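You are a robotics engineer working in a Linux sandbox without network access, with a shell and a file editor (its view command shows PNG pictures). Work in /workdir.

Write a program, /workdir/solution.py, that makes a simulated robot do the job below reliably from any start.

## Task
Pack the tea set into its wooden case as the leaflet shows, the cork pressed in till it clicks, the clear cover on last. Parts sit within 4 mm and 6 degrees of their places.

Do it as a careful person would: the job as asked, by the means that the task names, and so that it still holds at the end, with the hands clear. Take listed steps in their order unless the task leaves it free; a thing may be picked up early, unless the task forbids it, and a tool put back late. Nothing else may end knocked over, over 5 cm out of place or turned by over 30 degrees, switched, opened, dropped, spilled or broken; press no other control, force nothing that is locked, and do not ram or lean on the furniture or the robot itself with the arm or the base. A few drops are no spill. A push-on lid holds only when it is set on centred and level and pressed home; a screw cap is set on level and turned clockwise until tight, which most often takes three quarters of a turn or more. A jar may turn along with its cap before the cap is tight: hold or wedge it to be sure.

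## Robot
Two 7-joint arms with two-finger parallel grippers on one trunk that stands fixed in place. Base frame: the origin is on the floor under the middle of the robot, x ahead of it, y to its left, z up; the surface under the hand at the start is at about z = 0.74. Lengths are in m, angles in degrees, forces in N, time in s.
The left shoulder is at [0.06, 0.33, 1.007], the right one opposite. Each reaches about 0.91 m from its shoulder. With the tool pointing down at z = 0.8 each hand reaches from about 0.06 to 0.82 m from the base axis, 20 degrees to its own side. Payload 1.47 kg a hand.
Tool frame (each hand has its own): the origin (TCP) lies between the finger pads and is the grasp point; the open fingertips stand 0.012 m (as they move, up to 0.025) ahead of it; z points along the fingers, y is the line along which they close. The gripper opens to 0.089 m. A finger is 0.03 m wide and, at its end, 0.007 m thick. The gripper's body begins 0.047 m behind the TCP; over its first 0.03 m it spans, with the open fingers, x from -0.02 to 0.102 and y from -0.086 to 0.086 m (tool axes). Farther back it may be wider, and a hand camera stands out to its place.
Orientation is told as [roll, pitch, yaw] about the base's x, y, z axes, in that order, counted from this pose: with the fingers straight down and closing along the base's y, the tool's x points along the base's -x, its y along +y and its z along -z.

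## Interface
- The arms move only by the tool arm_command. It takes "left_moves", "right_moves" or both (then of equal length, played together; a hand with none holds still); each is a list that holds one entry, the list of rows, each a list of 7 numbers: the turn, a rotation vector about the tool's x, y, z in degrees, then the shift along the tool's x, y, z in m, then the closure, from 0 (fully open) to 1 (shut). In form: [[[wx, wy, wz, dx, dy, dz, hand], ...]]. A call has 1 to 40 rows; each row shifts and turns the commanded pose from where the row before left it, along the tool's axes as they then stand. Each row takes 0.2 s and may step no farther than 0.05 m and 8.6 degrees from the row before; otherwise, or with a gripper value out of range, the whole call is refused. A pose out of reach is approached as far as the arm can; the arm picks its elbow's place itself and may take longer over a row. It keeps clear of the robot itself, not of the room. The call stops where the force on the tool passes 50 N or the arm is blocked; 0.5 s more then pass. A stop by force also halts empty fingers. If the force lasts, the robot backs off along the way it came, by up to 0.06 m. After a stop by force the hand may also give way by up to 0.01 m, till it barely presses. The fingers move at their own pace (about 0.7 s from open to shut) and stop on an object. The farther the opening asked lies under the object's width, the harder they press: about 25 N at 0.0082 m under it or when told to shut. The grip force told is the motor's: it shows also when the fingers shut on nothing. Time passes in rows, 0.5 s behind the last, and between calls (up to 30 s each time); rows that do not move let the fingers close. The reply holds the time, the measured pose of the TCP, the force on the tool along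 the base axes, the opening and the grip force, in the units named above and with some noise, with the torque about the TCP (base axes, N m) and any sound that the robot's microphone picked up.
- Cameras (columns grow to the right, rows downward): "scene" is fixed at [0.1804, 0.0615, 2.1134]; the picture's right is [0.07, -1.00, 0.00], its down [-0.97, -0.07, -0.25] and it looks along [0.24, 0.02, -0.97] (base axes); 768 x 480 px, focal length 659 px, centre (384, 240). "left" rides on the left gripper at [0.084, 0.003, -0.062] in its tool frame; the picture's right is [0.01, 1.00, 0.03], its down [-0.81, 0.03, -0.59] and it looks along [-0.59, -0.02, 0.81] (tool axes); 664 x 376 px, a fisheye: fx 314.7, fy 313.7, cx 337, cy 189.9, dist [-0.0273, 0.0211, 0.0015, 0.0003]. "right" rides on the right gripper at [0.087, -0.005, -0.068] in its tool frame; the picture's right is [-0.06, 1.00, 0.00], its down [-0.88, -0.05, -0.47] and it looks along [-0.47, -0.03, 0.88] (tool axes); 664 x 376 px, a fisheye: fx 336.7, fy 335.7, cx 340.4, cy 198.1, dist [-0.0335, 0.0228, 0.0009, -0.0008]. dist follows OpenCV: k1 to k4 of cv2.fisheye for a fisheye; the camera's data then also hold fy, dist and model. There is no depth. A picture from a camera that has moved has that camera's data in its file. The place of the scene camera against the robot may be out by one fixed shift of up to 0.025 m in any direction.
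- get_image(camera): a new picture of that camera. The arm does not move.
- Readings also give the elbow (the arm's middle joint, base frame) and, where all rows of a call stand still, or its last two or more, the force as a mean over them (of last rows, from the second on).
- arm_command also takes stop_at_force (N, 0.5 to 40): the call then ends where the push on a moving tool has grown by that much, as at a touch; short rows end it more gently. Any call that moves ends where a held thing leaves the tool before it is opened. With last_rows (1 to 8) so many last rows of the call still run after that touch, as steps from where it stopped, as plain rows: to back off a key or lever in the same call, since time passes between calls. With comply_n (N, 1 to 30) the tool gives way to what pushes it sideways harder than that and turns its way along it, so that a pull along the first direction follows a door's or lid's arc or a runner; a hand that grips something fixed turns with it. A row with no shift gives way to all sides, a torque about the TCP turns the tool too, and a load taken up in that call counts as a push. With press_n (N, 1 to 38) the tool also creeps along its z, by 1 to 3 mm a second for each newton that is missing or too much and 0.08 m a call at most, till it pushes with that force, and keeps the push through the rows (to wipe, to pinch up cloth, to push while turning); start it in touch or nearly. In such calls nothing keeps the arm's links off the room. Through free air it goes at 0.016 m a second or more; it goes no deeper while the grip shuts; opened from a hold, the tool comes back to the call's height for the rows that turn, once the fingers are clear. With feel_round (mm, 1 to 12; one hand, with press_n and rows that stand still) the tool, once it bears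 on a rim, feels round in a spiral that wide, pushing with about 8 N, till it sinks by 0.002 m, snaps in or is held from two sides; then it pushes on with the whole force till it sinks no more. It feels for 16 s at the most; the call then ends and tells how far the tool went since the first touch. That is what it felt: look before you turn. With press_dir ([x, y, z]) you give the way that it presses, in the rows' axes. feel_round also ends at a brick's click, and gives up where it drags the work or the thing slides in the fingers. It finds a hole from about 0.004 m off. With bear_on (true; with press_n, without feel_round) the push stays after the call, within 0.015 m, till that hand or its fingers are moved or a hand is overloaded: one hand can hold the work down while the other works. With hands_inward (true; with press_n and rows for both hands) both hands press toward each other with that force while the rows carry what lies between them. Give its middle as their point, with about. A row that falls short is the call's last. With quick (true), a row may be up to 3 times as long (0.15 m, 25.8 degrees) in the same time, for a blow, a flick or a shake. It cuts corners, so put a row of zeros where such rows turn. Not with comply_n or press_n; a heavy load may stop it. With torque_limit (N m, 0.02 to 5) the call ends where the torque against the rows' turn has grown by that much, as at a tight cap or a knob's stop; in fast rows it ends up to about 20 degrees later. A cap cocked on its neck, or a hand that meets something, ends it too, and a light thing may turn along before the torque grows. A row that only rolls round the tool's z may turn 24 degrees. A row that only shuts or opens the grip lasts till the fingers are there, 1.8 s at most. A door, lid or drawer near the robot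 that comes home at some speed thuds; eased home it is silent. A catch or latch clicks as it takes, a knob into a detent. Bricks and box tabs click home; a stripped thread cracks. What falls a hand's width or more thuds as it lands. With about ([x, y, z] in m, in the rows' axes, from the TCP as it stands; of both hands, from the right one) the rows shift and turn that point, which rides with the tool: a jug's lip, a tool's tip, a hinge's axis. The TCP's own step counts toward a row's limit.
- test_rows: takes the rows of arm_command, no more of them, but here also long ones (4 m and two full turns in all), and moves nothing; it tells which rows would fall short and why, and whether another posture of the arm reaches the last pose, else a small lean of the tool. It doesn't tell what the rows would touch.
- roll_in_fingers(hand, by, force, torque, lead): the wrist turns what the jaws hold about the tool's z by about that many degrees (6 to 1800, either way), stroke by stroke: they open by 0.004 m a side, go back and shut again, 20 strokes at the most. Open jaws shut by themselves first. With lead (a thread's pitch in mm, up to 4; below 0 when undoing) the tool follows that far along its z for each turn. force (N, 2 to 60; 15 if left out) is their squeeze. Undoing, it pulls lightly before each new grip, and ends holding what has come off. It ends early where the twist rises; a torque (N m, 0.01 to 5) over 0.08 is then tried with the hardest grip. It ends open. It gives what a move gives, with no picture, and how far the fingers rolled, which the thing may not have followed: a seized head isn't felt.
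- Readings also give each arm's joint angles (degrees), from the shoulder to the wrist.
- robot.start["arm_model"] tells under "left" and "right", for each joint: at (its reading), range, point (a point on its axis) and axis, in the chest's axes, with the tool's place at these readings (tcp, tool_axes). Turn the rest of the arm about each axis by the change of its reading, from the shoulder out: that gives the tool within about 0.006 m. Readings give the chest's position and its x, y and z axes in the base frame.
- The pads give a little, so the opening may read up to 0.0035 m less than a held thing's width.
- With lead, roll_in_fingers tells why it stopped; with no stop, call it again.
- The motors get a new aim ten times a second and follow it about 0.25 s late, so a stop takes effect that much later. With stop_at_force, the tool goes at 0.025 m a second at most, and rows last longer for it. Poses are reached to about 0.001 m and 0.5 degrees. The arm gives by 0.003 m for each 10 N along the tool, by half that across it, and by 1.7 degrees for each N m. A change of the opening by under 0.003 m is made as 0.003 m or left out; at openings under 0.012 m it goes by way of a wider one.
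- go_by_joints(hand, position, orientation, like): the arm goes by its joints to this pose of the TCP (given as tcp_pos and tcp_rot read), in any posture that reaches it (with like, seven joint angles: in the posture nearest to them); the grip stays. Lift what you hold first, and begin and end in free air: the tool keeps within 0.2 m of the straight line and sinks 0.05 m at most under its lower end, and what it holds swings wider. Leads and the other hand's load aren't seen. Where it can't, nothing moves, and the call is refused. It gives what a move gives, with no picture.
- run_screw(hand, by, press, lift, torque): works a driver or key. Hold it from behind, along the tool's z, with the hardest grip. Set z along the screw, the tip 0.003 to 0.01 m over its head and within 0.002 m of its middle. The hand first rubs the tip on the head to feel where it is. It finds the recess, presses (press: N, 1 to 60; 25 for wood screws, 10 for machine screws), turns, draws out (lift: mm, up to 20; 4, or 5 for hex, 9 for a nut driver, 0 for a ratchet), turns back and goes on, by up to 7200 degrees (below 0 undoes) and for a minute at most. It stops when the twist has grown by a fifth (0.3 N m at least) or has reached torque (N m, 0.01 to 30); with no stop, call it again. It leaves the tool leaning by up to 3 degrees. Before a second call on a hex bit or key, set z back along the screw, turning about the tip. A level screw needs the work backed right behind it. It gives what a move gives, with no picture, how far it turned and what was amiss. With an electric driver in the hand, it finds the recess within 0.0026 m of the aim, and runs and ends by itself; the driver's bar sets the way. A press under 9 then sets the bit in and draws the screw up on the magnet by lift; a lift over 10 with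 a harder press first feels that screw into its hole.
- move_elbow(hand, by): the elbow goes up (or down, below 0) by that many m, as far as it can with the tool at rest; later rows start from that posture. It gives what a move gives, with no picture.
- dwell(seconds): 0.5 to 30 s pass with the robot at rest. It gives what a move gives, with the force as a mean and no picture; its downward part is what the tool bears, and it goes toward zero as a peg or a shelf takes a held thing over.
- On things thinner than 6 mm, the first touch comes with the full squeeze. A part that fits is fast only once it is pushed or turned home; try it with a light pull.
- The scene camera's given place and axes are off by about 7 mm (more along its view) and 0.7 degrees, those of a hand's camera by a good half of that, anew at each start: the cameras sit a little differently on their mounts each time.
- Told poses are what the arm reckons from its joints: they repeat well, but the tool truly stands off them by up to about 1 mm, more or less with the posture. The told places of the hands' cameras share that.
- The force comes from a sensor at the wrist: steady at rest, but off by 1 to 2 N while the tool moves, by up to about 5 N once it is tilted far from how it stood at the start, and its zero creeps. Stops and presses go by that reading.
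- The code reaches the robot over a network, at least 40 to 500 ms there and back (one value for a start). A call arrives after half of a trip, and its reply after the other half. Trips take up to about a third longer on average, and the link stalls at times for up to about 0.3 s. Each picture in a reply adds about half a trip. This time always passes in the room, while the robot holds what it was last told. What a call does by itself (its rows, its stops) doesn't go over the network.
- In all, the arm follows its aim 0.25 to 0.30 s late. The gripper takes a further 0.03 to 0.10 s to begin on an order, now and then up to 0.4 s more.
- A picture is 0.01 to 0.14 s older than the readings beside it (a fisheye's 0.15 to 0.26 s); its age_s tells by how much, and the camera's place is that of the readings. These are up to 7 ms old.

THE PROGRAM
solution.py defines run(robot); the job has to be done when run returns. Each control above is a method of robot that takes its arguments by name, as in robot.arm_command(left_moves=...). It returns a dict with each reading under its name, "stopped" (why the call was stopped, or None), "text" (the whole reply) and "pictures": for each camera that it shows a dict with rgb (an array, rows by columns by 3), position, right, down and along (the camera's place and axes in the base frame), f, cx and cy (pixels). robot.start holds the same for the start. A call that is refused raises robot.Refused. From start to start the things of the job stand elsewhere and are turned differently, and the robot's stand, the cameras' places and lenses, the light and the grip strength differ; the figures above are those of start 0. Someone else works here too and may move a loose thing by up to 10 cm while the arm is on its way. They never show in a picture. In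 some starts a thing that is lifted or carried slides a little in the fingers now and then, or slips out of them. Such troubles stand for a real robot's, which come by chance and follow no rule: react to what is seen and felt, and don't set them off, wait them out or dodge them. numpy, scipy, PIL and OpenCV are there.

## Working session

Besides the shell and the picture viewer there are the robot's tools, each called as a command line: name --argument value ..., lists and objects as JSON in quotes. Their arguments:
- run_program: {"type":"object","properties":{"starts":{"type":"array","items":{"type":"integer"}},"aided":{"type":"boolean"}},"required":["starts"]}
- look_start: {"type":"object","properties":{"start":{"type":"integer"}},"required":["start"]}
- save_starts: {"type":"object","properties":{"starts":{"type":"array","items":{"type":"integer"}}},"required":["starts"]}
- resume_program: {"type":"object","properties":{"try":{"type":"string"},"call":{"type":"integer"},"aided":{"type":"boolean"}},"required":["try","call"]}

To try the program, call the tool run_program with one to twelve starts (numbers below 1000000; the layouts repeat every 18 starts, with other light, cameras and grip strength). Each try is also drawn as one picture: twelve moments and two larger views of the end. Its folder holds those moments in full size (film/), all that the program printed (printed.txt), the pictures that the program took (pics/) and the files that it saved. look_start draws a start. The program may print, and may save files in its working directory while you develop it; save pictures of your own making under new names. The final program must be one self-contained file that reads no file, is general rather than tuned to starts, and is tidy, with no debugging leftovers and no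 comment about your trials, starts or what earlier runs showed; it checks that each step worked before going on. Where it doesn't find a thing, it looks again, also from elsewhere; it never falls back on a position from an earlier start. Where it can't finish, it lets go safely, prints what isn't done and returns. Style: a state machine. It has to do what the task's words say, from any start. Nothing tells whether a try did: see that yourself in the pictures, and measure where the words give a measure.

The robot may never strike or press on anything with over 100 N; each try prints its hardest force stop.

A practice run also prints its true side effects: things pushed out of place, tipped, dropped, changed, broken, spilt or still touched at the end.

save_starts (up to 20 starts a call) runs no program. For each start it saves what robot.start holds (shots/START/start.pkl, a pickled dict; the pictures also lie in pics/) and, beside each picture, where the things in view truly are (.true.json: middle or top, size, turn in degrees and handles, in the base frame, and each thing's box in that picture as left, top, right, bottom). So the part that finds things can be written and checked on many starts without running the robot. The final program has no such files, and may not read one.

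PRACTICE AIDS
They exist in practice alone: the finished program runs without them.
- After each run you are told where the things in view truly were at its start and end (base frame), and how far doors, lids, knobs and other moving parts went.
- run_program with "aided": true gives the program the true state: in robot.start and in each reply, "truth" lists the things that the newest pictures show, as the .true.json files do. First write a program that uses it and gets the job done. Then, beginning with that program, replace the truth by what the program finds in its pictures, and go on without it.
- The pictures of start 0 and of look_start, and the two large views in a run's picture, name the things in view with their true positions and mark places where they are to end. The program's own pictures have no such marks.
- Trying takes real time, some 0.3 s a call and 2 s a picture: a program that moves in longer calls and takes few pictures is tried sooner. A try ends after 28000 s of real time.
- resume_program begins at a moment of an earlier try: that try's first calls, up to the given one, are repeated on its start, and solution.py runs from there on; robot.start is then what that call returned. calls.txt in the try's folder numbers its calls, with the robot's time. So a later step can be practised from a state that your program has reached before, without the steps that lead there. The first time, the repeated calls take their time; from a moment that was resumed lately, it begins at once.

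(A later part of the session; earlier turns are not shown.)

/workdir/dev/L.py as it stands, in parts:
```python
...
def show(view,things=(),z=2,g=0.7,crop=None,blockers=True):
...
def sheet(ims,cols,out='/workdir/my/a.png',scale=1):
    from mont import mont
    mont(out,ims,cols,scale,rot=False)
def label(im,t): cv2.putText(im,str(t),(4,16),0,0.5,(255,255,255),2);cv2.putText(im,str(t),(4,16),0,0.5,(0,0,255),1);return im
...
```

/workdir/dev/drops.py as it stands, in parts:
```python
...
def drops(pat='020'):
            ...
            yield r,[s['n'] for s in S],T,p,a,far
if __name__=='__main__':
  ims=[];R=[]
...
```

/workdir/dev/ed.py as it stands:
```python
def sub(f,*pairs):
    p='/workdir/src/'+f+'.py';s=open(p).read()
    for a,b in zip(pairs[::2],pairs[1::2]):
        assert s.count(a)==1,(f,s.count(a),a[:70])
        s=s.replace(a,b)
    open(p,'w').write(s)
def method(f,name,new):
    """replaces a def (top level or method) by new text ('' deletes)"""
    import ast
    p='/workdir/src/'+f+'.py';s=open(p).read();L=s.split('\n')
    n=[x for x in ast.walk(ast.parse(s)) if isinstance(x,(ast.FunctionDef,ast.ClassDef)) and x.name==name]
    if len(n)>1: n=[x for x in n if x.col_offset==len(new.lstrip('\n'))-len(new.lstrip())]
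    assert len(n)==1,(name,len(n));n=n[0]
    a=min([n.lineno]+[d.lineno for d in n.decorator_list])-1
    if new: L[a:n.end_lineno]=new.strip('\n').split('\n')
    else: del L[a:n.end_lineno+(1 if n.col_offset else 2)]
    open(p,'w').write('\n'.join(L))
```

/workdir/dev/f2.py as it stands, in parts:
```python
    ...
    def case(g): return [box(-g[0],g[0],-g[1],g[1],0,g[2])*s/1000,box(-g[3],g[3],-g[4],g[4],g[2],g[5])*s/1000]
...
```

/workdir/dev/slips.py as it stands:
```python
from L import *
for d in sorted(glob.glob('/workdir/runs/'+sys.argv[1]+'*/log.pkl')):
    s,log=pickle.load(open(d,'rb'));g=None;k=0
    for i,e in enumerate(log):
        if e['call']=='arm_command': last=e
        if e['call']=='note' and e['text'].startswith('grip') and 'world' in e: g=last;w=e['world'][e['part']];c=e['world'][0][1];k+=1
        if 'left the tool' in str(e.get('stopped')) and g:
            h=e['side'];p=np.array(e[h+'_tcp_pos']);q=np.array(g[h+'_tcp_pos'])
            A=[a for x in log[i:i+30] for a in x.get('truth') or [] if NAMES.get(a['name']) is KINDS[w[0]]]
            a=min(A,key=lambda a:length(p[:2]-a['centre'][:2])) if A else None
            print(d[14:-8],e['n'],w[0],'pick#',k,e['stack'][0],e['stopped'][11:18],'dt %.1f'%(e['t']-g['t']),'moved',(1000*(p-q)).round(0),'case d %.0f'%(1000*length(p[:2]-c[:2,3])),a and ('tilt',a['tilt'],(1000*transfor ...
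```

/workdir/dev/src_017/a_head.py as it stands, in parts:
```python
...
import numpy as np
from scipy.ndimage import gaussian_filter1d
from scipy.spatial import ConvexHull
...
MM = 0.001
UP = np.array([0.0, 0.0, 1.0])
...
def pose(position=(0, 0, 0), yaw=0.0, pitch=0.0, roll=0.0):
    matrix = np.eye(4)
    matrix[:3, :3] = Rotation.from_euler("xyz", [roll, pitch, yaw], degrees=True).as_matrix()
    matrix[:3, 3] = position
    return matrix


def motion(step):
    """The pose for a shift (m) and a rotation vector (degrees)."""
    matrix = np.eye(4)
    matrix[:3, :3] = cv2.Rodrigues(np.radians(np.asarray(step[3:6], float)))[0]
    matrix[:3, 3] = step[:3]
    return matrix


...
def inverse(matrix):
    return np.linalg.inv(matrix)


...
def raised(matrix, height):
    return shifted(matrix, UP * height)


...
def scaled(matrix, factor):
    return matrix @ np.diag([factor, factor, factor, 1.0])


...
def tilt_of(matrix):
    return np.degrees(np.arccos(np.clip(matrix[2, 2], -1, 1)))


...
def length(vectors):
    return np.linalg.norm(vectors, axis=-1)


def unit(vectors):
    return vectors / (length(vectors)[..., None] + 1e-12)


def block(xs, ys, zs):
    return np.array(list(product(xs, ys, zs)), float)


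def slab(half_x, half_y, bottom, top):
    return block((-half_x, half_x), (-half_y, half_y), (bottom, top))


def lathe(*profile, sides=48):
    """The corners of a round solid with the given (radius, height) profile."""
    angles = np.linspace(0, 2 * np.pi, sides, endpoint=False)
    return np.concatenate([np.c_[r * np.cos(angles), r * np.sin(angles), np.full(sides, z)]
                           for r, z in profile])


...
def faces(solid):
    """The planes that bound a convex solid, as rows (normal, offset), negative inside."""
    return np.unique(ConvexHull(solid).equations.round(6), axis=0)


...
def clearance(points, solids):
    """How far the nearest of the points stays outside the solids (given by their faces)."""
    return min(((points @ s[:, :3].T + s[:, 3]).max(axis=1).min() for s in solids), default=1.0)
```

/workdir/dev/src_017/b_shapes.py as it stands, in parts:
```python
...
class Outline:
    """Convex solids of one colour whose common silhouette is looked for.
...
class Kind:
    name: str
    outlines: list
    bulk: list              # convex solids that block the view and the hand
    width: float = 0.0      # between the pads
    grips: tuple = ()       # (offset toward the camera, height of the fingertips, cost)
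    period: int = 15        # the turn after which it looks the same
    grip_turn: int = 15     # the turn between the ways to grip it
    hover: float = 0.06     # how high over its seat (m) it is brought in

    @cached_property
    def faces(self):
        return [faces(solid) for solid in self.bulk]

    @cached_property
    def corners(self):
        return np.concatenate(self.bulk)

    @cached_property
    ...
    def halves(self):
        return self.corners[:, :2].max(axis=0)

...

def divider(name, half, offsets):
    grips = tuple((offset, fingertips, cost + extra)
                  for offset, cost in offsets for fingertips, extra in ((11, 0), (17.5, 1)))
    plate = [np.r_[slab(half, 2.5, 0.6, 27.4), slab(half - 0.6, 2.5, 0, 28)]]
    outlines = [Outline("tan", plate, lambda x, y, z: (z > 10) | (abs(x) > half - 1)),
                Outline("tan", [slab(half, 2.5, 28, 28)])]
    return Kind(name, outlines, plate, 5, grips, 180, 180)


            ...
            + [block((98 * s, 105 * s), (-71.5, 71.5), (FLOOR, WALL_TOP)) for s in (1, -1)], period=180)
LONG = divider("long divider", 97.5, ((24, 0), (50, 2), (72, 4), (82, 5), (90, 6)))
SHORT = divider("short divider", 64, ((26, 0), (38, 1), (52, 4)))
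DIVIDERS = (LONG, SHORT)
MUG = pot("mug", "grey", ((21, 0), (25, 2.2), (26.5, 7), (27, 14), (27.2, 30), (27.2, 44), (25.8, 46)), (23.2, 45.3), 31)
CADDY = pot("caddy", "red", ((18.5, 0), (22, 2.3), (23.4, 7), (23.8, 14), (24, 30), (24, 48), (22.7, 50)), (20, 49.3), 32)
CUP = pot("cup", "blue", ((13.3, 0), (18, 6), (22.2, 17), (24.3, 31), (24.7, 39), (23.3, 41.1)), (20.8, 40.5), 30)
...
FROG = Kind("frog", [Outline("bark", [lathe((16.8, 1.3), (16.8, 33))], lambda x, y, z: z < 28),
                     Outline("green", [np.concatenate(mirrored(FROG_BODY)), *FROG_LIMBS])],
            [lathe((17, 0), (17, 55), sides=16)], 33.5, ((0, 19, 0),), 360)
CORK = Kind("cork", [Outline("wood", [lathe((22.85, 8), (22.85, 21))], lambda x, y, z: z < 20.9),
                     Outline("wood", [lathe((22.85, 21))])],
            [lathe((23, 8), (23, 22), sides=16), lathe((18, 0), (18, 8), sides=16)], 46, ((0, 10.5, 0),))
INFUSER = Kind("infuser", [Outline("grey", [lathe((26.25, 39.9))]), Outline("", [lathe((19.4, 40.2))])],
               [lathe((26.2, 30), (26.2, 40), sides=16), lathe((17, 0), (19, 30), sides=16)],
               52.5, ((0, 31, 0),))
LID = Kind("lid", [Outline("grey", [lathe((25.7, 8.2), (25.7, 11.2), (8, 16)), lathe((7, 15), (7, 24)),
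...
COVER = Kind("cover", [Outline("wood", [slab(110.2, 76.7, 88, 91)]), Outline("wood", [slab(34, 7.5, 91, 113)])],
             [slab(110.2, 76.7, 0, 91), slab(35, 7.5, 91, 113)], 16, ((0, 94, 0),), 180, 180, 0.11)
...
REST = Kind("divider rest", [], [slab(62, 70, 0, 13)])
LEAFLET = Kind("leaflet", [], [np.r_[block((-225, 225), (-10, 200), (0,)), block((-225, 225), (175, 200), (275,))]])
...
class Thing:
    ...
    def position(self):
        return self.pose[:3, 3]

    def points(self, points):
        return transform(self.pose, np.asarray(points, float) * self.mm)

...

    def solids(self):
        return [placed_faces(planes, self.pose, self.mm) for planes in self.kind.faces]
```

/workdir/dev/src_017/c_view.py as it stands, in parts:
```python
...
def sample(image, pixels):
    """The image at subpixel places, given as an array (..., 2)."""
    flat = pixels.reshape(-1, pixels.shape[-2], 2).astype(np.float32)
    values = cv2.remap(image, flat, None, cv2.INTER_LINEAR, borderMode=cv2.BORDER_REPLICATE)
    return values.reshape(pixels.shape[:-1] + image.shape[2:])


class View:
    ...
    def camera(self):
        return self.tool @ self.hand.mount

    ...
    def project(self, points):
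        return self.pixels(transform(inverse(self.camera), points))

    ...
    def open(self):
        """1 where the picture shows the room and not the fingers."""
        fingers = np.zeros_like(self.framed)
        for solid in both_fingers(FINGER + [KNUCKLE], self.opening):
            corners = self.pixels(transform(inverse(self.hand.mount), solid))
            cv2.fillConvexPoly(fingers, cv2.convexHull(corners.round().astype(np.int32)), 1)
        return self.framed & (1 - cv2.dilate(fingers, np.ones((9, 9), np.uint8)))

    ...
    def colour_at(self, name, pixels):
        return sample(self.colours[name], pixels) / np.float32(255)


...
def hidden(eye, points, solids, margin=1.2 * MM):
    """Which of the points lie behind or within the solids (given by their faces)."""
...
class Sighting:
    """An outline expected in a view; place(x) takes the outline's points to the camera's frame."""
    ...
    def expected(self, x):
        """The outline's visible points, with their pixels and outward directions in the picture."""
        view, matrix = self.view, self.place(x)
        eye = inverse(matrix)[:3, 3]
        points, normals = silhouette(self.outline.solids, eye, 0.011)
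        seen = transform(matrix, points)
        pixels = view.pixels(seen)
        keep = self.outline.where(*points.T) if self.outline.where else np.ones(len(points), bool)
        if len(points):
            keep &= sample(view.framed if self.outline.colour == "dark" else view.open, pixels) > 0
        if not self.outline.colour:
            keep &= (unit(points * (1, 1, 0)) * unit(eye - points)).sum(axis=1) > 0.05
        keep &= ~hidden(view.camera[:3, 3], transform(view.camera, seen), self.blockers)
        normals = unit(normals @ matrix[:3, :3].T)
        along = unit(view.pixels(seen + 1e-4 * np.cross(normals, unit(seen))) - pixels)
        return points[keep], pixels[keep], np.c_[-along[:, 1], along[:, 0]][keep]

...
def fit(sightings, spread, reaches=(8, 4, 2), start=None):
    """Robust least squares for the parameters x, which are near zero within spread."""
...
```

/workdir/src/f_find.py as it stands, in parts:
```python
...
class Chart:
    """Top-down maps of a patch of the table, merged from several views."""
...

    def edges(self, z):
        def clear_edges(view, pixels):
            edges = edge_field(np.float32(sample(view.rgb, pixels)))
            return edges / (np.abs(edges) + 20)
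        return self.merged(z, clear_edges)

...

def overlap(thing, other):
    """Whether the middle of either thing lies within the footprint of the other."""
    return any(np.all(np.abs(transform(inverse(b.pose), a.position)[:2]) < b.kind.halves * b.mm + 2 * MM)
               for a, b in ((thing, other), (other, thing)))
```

View /workdir/my/a.png

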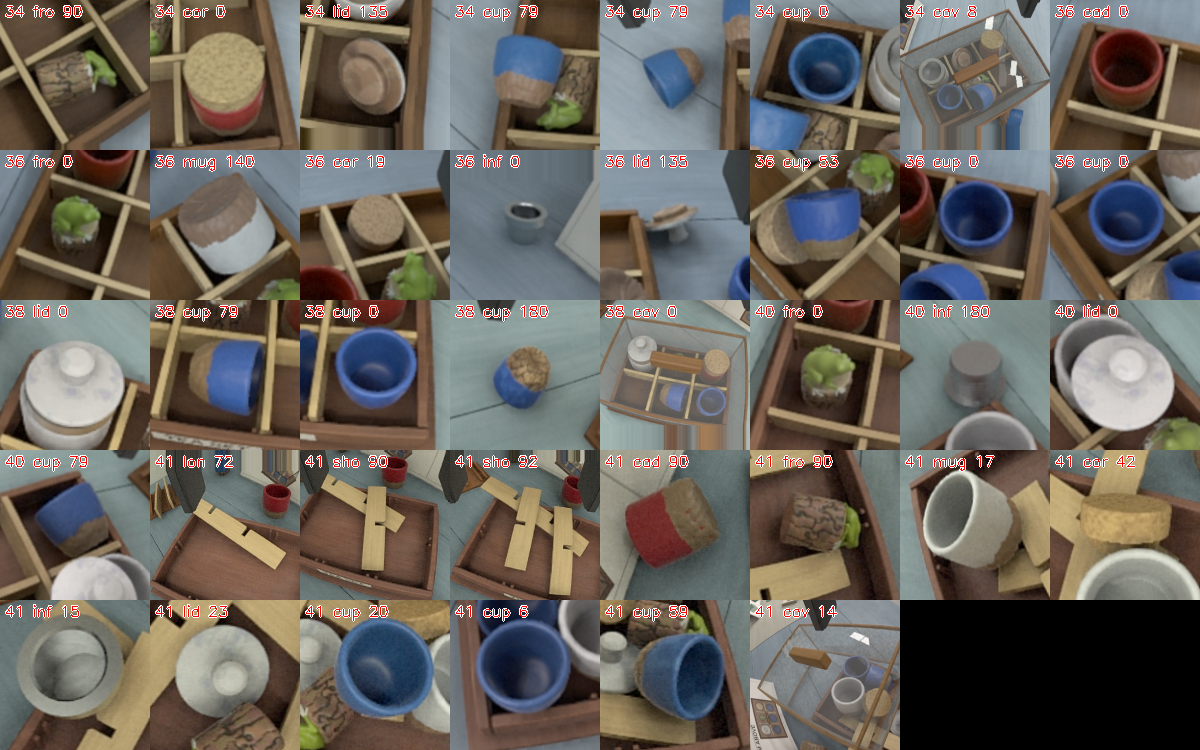

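```bash
cd /workdir/dev && sed -i "s/in str(e.get('stopped')) and g:/in str(e.get('stopped')) and g and 'side' in e:/" slips.py && python3 slips.py 020_start41; python3 - <<'E'
from ed import *
sub('b_shapes','''    hover: float = 0.06     # how high over its seat (m) it is brought in
''','''    hover: float = 0.06     # how high over its seat (m) it is brought in
    all_round: list = None  # its outlines from any side, where they differ
''',
'''def divider(name, half, offsets):''','''def divider(name, half, teeth, spine, offsets):
    """A plate whose spine (bottom, top) runs through; between its teeth (from, to) lie the notches."""''',
'''    return Kind(name, outlines, plate, 5, grips, 180, 180)''','''    notched = [slab(half, 2.5, *spine)] + [block(tooth, (-2.5, 2.5), (0.1, 27.9)) for tooth in teeth]
    return Kind(name, outlines, plate, 5, grips, 180, 180, all_round=[Outline("tan", notched)])''',
'divider("long divider", 97.5, ((24','divider("long divider", 97.5, ((-97.5, -37), (-30, 30), (37, 97.5)), (0, 13.5),\n               ((24',
'divider("short divider", 64, ((26','divider("short divider", 64, ((-64, -3.5), (3.5, 64)), (14.5, 28), ((26',
'''46, ((0, 10.5, 0),))''','''46, ((0, 10.5, 0),),
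            all_round=[Outline("wood", [lathe((22.85, 8), (22.85, 21)), lathe((18, 0), (18, 8))]),
                       Outline("wood", [lathe((22.85, 21))]), Outline("wood", [lathe((18, 0))])])''',
'''               52.5, ((0, 31, 0),))''','''               52.5, ((0, 31, 0),),
               all_round=[Outline("grey", [lathe((26.2, 31), (26.2, 40)), lathe((18, 0), (20, 31))]),
                          Outline("", [lathe((19.4, 40.2))]), Outline("grey", [lathe((18, 0))])])''',
'''    def solids(self):''','''    def middle(self):
        return self.points((0, 0, self.kind.height / 2))

    def all_round(self):
        """The thing with the outlines that hold from any side."""
        return replace(self, kind=replace(self.kind, outlines=self.kind.all_round or self.kind.outlines))

    def solids(self):''')
sub('c_view','''        if not self.outline.colour:
            keep &=''','''        if len(points) and np.ptp(self.outline.solids[0][:, 2]) == 0:
            keep &= (eye[2] > points[:, 2]) == (points[:, 2] > 0)
        if not self.outline.colour:
            keep &=''')
method('f_find','measure','''
def sightings_of(thing, views, others, frame):
    """The thing's outlines in the views, where x moves it in the axes of frame."""
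    local = scaled(inverse(frame) @ thing.pose, thing.mm)
    blockers = [solid for other in others if other is not thing and other.kind not in (COVER, REST, LEAFLET)
                and length(other.position - thing.position) < 0.25 for solid in other.solids()]
    return [Sighting(view, outline, lambda x, to_camera=inverse(view.camera) @ frame: to_camera @ motion(x) @ local, blockers)
            for view in views for outline in thing.kind.outlines]


def measure(thing, views, others, spread, frame=None):
    """The pose that best fits the thing's outlines in the views, and the fit.

    spread tells how far it may be shifted (mm) and turned (degrees) in the axes of frame.
    """
    frame = thing.pose if frame is None else frame
    spread = np.array(spread) * (MM, MM, MM, 1, 1, thing.kind.period > 15) + 1e-5
    sightings = sightings_of(thing, views, others, frame)
    found = fit(sightings, spread, (4, 2, 2))
    for start in [np.zeros(6)] + [side * step for step in np.diag(spread) for side in (1, -1)
                                  if step[:3].sum() > 1.6 * MM or step[3:].sum() > 2.5]:
        if found.support < 0.9 and len(views) < 3:
            found = max(found, fit(sightings, spread, (8, 4, 2, 2), start), key=lambda entry: entry.support)
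    return frame @ motion(found.x) @ inverse(frame) @ thing.pose, found
''')
sub('f_find','def overlap(','''def likely_poses(kind, chart, case, known, count=1200):
    """Poses, turned any way, in which a part fills the space that has its colour; best first."""
    outline, random = kind.outlines[-1 if kind in (FROG, COVER) else 0], np.random.default_rng(0)
    colour = "tan" if kind is CORK else outline.colour
    levels = case.position[2] + 0.09 * (kind is COVER) + np.arange(0, 0.115, chart.step)
    places = chart.places[:, :, None] + UP * levels[:, None]
    volume = np.dstack([chart.colour(z, colour) ** 2 for z in levels])
    for planes in [solid for thing in known if thing.kind is not REST for solid in thing.solids()]:
        volume[volume > 0.1] *= (places[volume > 0.1] @ planes[:, :3].T + planes[:, 3]).max(axis=1) > 0.5 * MM

    corners = np.concatenate(outline.solids)
    corners = corners[corners[:, 2] > 12] if kind in (MUG, CADDY, CUP) else corners
    centre = (corners.max(axis=0) + corners.min(axis=0)) / 2
    cloud = random.uniform(-1, 1, (4000, 3)) * (corners.max(axis=0) - centre + 9)
    planes = faces(np.r_[corners, corners - UP * 9 * (kind is INFUSER)] - centre)
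    depth = (cloud @ planes[:, :3].T + planes[:, 3]).max(axis=1)
    probes = np.r_[cloud[depth < 0][:80], cloud[(depth > 3) & (depth < 9)][:80]] * case.mm

    def score(positions, turns):
        cells = (probes @ turns.as_matrix().transpose(0, 2, 1) + positions[:, None] - places[0, 0, 0]) / chart.step
        values = map_coordinates(volume, cells.transpose(2, 0, 1), order=1)
        return values[:, :80].mean(axis=1) - 0.6 * values[:, 80:].mean(axis=1)

    weights = volume.ravel().astype(float) ** 3 + 1e-9
    positions = random.choice(places.reshape(-1, 3), count, p=weights / weights.sum())
    turns = Rotation.from_quat(random.normal(size=(count, 4)) * np.where(np.arange(count)[:, None] % 4, 1, (0.1, 0.1, 1, 1)))
    scores = score(positions, turns)
    for size in np.geomspace(12 * MM, 1.5 * MM, 90):
        sizes = size * random.uniform(size=(2, count, 1))
        moved = positions + sizes[0] * random.normal(size=(count, 3))
        turned = turns * Rotation.from_rotvec(sizes[1] * random.normal(size=(count, 3)) / (0.025, *[length(probes).max()] * 2))
        trial = score(moved, turned)
        better = trial > scores
        positions[better], turns[better], scores[better] = moved[better], turned[better], trial[better]
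    return [motion(np.r_[positions[k], turns[k].as_rotvec(degrees=True)]) @ pose(-centre * case.mm) for k in np.argsort(-scores)]


def find_fallen(kind, chart, case, known):
    """The part that best fits the views, wherever and however it lies, and the share of its outline that shows."""
    solids = [solid for thing in known if thing.kind is not REST for solid in thing.solids()] + [table_solid(case)]
    middle = pose((0, 0, kind.height / 2 * case.mm))
    marks = np.r_[block((0,), (0,), (0, kind.height / 2, kind.height)), block((0,), (kind.halves[1],), (0,))[:kind is FROG]]

    def settled(thing, reaches):
        found = fit(sightings_of(thing.all_round(), chart.views, known, thing.pose @ middle), [0.01] * 3 + [20] * 3, reaches)
        thing = replace(thing, pose=thing.pose @ middle @ motion(found.x) @ inverse(middle))
        sunk = max(0, -clearance(thing.points(np.r_[kind.skin, marks]), solids) / MM - 2.5)
        return found.support * found.count / (found.count + 40) - 0.03 * sunk, found.support, thing

    def distinct(things, count):
        kept = []
        for thing in things:
            if len(kept) < count and not any(alike(thing, other) for other in kept + known):
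                kept.append(thing)
        return kept

    def alike(thing, other):
        return (length(thing.points(marks) - other.points(marks)).max() < 8 * MM
                and (kind.period != 180 or abs(thing.pose[:, 0] @ other.pose[:, 0]) > 0.99))

    def flipped(thing):
        return replace(thing, pose=thing.pose @ pose((0, 0, (204 if kind is COVER else kind.height) * case.mm), roll=180))

    things = [Thing(kind, place, case.mm) for place in likely_poses(kind, chart, case, known)]
    things = [thing for thing in things if kind is not COVER or tilt_of(thing.pose) < 40]
    for count, reaches in ((40, (12, 7, 3)), (8, (7, 4, 2, 2))):
        things = distinct(things, count)
        fits = sorted((settled(way, reaches) for thing in things for way in (thing, flipped(thing))[:1 + (kind is not COVER)]), key=lambda entry: -entry[0])
        things = [thing for _, _, thing in fits]
    find_fallen.fits = fits
    return next(((thing, support) for _, support, thing in fits if distinct([thing], 1)), (None, 0))


def table_solid(case):
    return np.array([[0, 0, 1, -case.position[2]]])


def overlap(''')
sub('a_head','import gaussian_filter1d','import gaussian_filter1d, map_coordinates')
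E
cat > t22.py <<'E'
from drops import *
from multiprocessing import Pool
cv2.setNumThreads(1)
def job(pat):
  out=[];fallen={}
  for r,N,T,p,a,far in drops(pat):
    i=T.index(p)
    for k,P in fallen.items(): T[k].pose=P
    if not a: fallen[i]=raised(p.pose,-1);continue
    f=f'/tmp/fallen_{r.n}_{i}.pkl'
    if len(sys.argv)>1 and not any(x in p.kind.name for x in sys.argv[1].split(',')):
        fallen[i]=pickle.load(open(f,'rb'));continue
    V=[r.view(n) for n in N];O=[t for t in T if t is not p];t0=time.time()
    t,s=find_fallen(p.kind,Chart(V,V[0].tool[:3,3],(0.2,0.2),3*MM),T[0],O)
    e=1000*length(t.middle()-a['centre']);ok=e<4 and abs(tilt_of(t.pose)-a['tilt'])<8
    fallen[i]=t.pose if e<8 else pose(a['centre'])@pose((0,0,-p.kind.height/2*p.mm));pickle.dump(fallen[i],open(f,'wb'))
    v=max(V,key=lambda v:sample(v.open,v.project(t.middle()+lathe((0.03,0)))).mean());k=2.6 if p.kind in(COVER,LONG,SHORT) else 1.2
    im=label(cv2.resize(show(v,[t],crop=(int(260*k),int(260*k))),(240,240),interpolation=cv2.INTER_AREA),'%d %s %d/%d'%(r.n,p.kind.name[:3],a['tilt'],tilt_of(t.pose)))
    out.append((ok,'%s%d t%d/%.0f e%.0f s%.2f m%.2f %.0fs'%(p.kind.name[:3],r.n,a['tilt'],tilt_of(t.pose),e,s,find_fallen.fits[0][0],time.time()-t0),im))
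  return out
if __name__=='__main__':
  R=sum(Pool(2).map(job,['020_start%d'%n for n in(41,36,34,38,40)],1),[])
  for g in (True,False): print(g,sum(x[0]==g for x in R),'; '.join(sorted(x[1] for x in R if x[0]==g)))
  sheet([x[2] for x in R if not x[0] or len(R)<11][:15] or [R[0][2]],5)
E
export OMP_NUM_THREADS=1 OPENBLAS_NUM_THREADS=1; time python3 t22.py
```

```text
020_start41 179 lid pick# 9 pick row 5 ( dt 1.5 moved [-0.  0. 31.] case d 348 ('tilt', 0, array([ 161., -308.,   15.]))
True 27 cad36 t0/1 e1 s0.89 m0.73 6s; cad41 t90/89 e3 s0.87 m0.69 7s; cor34 t0/0 e1 s0.94 m0.76 8s; cov34 t8/8 e1 s0.89 m0.46 6s; cov41 t14/13 e1 s0.91 m0.53 5s; cup34 t0/0 e1 s0.98 m0.82 7s; cup34 t79/79 e2 s0.96 m0.75 7s; cup34 t79/80 e2 s0.89 m0.59 7s; cup36 t0/0 e1 s0.97 m0.81 7s; cup36 t0/0 e1 s0.97 m0.81 8s; cup36 t53/53 e1 s0.87 m0.65 7s; cup38 t0/0 e0 s0.93 m0.78 7s; cup38 t180/179 e2 s0.97 m0.62 7s; cup38 t79/79 e1 s0.79 m0.62 7s; cup40 t79/79 e2 s0.93 m0.76 6s; cup41 t20/20 e2 s0.91 m0.79 6s; cup41 t59/59 e2 s0.91 m0.77 9s; cup41 t6/6 e2 s0.90 m0.77 8s; fro36 t0/1 e1 s0.70 m0.54 9s; fro40 t0/0 e2 s0.68 m0.55 8s; fro41 t90/89 e1 s0.64 m0.50 9s; lid38 t0/0 e0 s0.93 m0.73 5s; lid40 t0/1 e0 s0.86 m0.72 5s; lon41 t72/70 e2 s0.95 m0.89 8s; mug41 t17/17 e3 s0.94 m0.77 8s; sho41 t90/90 e2 s0.77 m0.71 6s; sho41 t92/91 e2 s0.83 m0.76 7s
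False 11 cor36 t19/96 e247 s0.73 m0.45 6s; cor41 t42/48 e113 s0.80 m0.49 7s; cov38 t0/34 e130 s0.21 m0.15 5s; fro34 t90/95 e10 s0.51 m0.37 9s; inf36 t0/101 e276 s0.55 m0.28 7s; inf40 t180/52 e279 s0.60 m0.37 6s; inf41 t15/83 e240 s0.75 m0.41 7s; lid34 t135/2 e76 s0.96 m0.73 7s; lid36 t135/45 e257 s0.48 m0.24 6s; lid41 t23/44 e229 s0.56 m0.28 6s; mug36 t140/90 e218 s0.76 m0.43 7s
real	2m21.716s
user	3m51.760s
sys	0m2.718s
```

View /workdir/my/a.png

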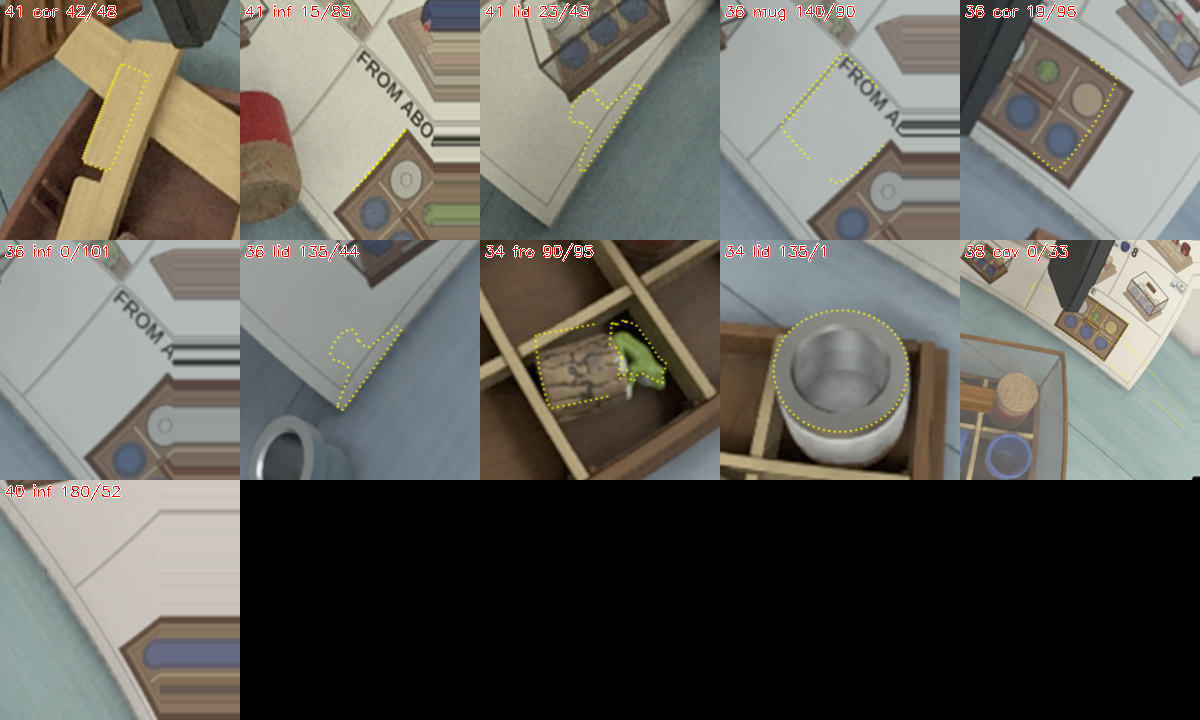

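```bash
cd /workdir/dev && python3 - <<'E'
from ed import *
sub('f_find','''    volume = np.dstack([chart.colour(z, colour) ** 2 for z in levels])
    for planes in [solid for thing in known if thing.kind is not REST for solid in thing.solids()]:
        volume[volume > 0.1] *= (places[volume > 0.1] @ planes[:, :3].T + planes[:, 3]).max(axis=1) > 0.5 * MM
''','''    alike = [solid for thing in known if thing.kind is LEAFLET or main_colour(thing.kind) == colour != "wood" for solid in thing.solids()]
    volume = np.dstack([chart.own_colour(z, colour, alike) ** 2 for z in levels])
''','''    colour = "tan" if kind is CORK else outline.colour
''','''    colour = main_colour(kind)
''','def likely_poses(','''def main_colour(kind):
    return {CORK: "tan", FROG: "green"}.get(kind, kind.outlines and kind.colour)


def likely_poses(''','''    def edges(self, z):
        def clear''','''    def own_colour(self, z, name, solids):
        """The colour at height z. A view tells nothing where it is blocked or looks on to one of the solids."""
        points, values = self.places + UP * z, []
        for view in self.views:
            eye, pixels = view.camera[:3, 3], view.project(points)
            value = np.where(sample(view.open, pixels), view.colour_at(name, pixels), 0.3)
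            strong = value > 0.3
            value[strong] = np.where(hidden(eye, eye + unit(points[strong] - eye), solids, 3 * MM), 0.3, value[strong])
            values.append(value)
        return np.mean(values, axis=0)

    def edges(self, z):
        def clear''')
E
export OMP_NUM_THREADS=1 OPENBLAS_NUM_THREADS=1; time python3 t22.py cor,cov,inf,lid,mug,fro
```

```text
True 11 cor34 t0/0 e1 s0.92 m0.75 7s; cor36 t19/18 e1 s0.96 m0.84 7s; cov34 t8/8 e1 s0.89 m0.45 5s; fro34 t90/88 e2 s0.64 m0.48 9s; fro36 t0/1 e1 s0.71 m0.55 9s; fro40 t0/0 e2 s0.69 m0.56 9s; fro41 t90/89 e1 s0.52 m0.38 9s; inf40 t180/177 e4 s0.67 m0.56 7s; inf41 t15/15 e2 s0.73 m0.63 8s; mug36 t140/141 e2 s0.78 m0.62 8s; mug41 t17/17 e3 s0.95 m0.77 7s
False 9 cor41 t42/61 e67 s0.37 m0.23 7s; cov38 t0/20 e16 s0.30 m0.77 5s; cov41 t14/4 e154 s0.09 m-0.24 6s; inf36 t0/27 e449 s0.71 m0.33 6s; lid34 t135/36 e160 s0.60 m0.30 5s; lid36 t135/40 e177 s0.71 m0.31 4s; lid38 t0/50 e185 s0.33 m0.14 4s; lid40 t0/179 e12 s0.86 m0.44 5s; lid41 t23/153 e8 s1.00 m0.32 5s
real	1m14.582s
user	2m6.540s
sys	0m0.338s
```

View /workdir/my/a.png

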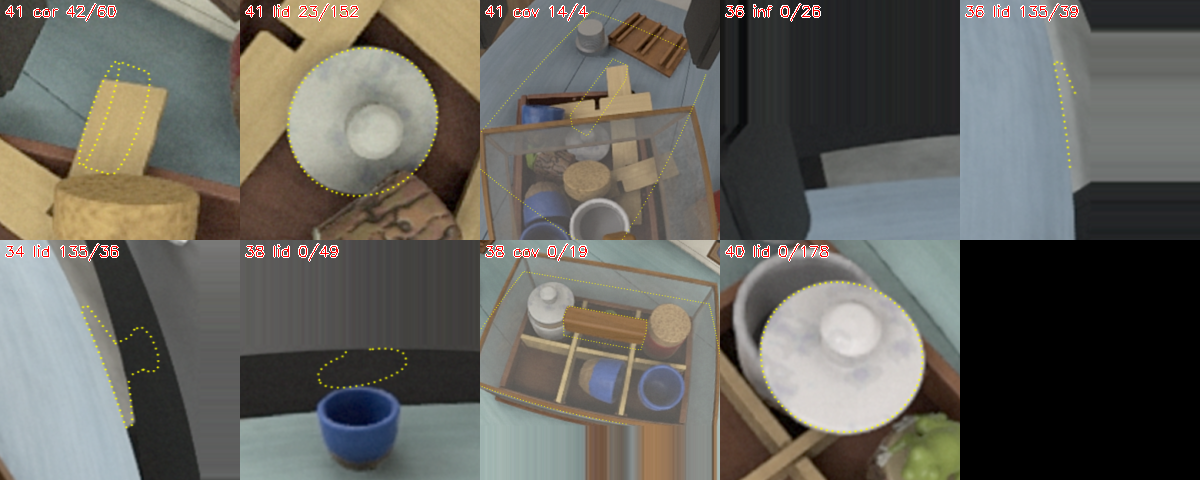

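```bash
cd /workdir; ls; wc -l src/*; ls dev runs; cat dev/mk.sh
```

```text
__pycache__
dev
my
pics
runs
shots
solution.py
src
start0
  136 src/a_head.py
  180 src/b_shapes.py
  224 src/c_view.py
  179 src/d_hand.py
   81 src/e_calib.py
  301 src/f_find.py
   93 src/g_plan.py
  482 src/h_pack.py
 1676 total
dev:
L.py
ba.py
base.py
col.py
collect.py
colplot.py
drops.py
ed.py
f1.py
f2.py
f3.py
fin.py
frog.py
frog2.py
frog3.py
frog4.py
geo.py
held.py
hooks.py
key.py
lay.py
lg.py
mk.sh
mont.py
off.py
pc.py
pv.py
slips.py
snd.py
sol_016.py
src_014
src_017
st.py
t1.py
t10.py
t11.py
t12.py
t14.py
t15.py
t16.py
t17.py
t18.py
t19.py
t2.py
t20.py
t21.py
t22.py
t3.py
t4.py
t5.py
t6.py
t7.py
t8.py
t9.py
tx.py
x1.py
x2.py
x3.py
xk.py

runs:
002_start15
003_start15
005_start15
007_start10
007_start14
007_start17
008_start0
008_start1
008_start11
008_start12
008_start2
008_start3
008_start4
008_start5
008_start6
008_start7
008_start8
008_start9
009_start3
010_start3
011_start3
012_start3
013_start3
014_start19
014_start20
014_start22
014_start23
014_start3
015_start19
015_start22
015_start23
015_start3
016_start19
016_start22
016_start23
016_start24
016_start25
016_start3
017_start3
018_start26
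018_start27
018_start28
018_start29
018_start30
018_start31
018_start32
018_start33
018_start34
018_start35
019_start32
019_start34
019_start36
019_start38
019_start40
019_start41
020_start34
020_start36
020_start38
020_start40
020_start41
cd /workdir && cat src/*.py dev/hooks.py $@ > solution.py && python3 -m py_compile solution.py && wc -l solution.py
```

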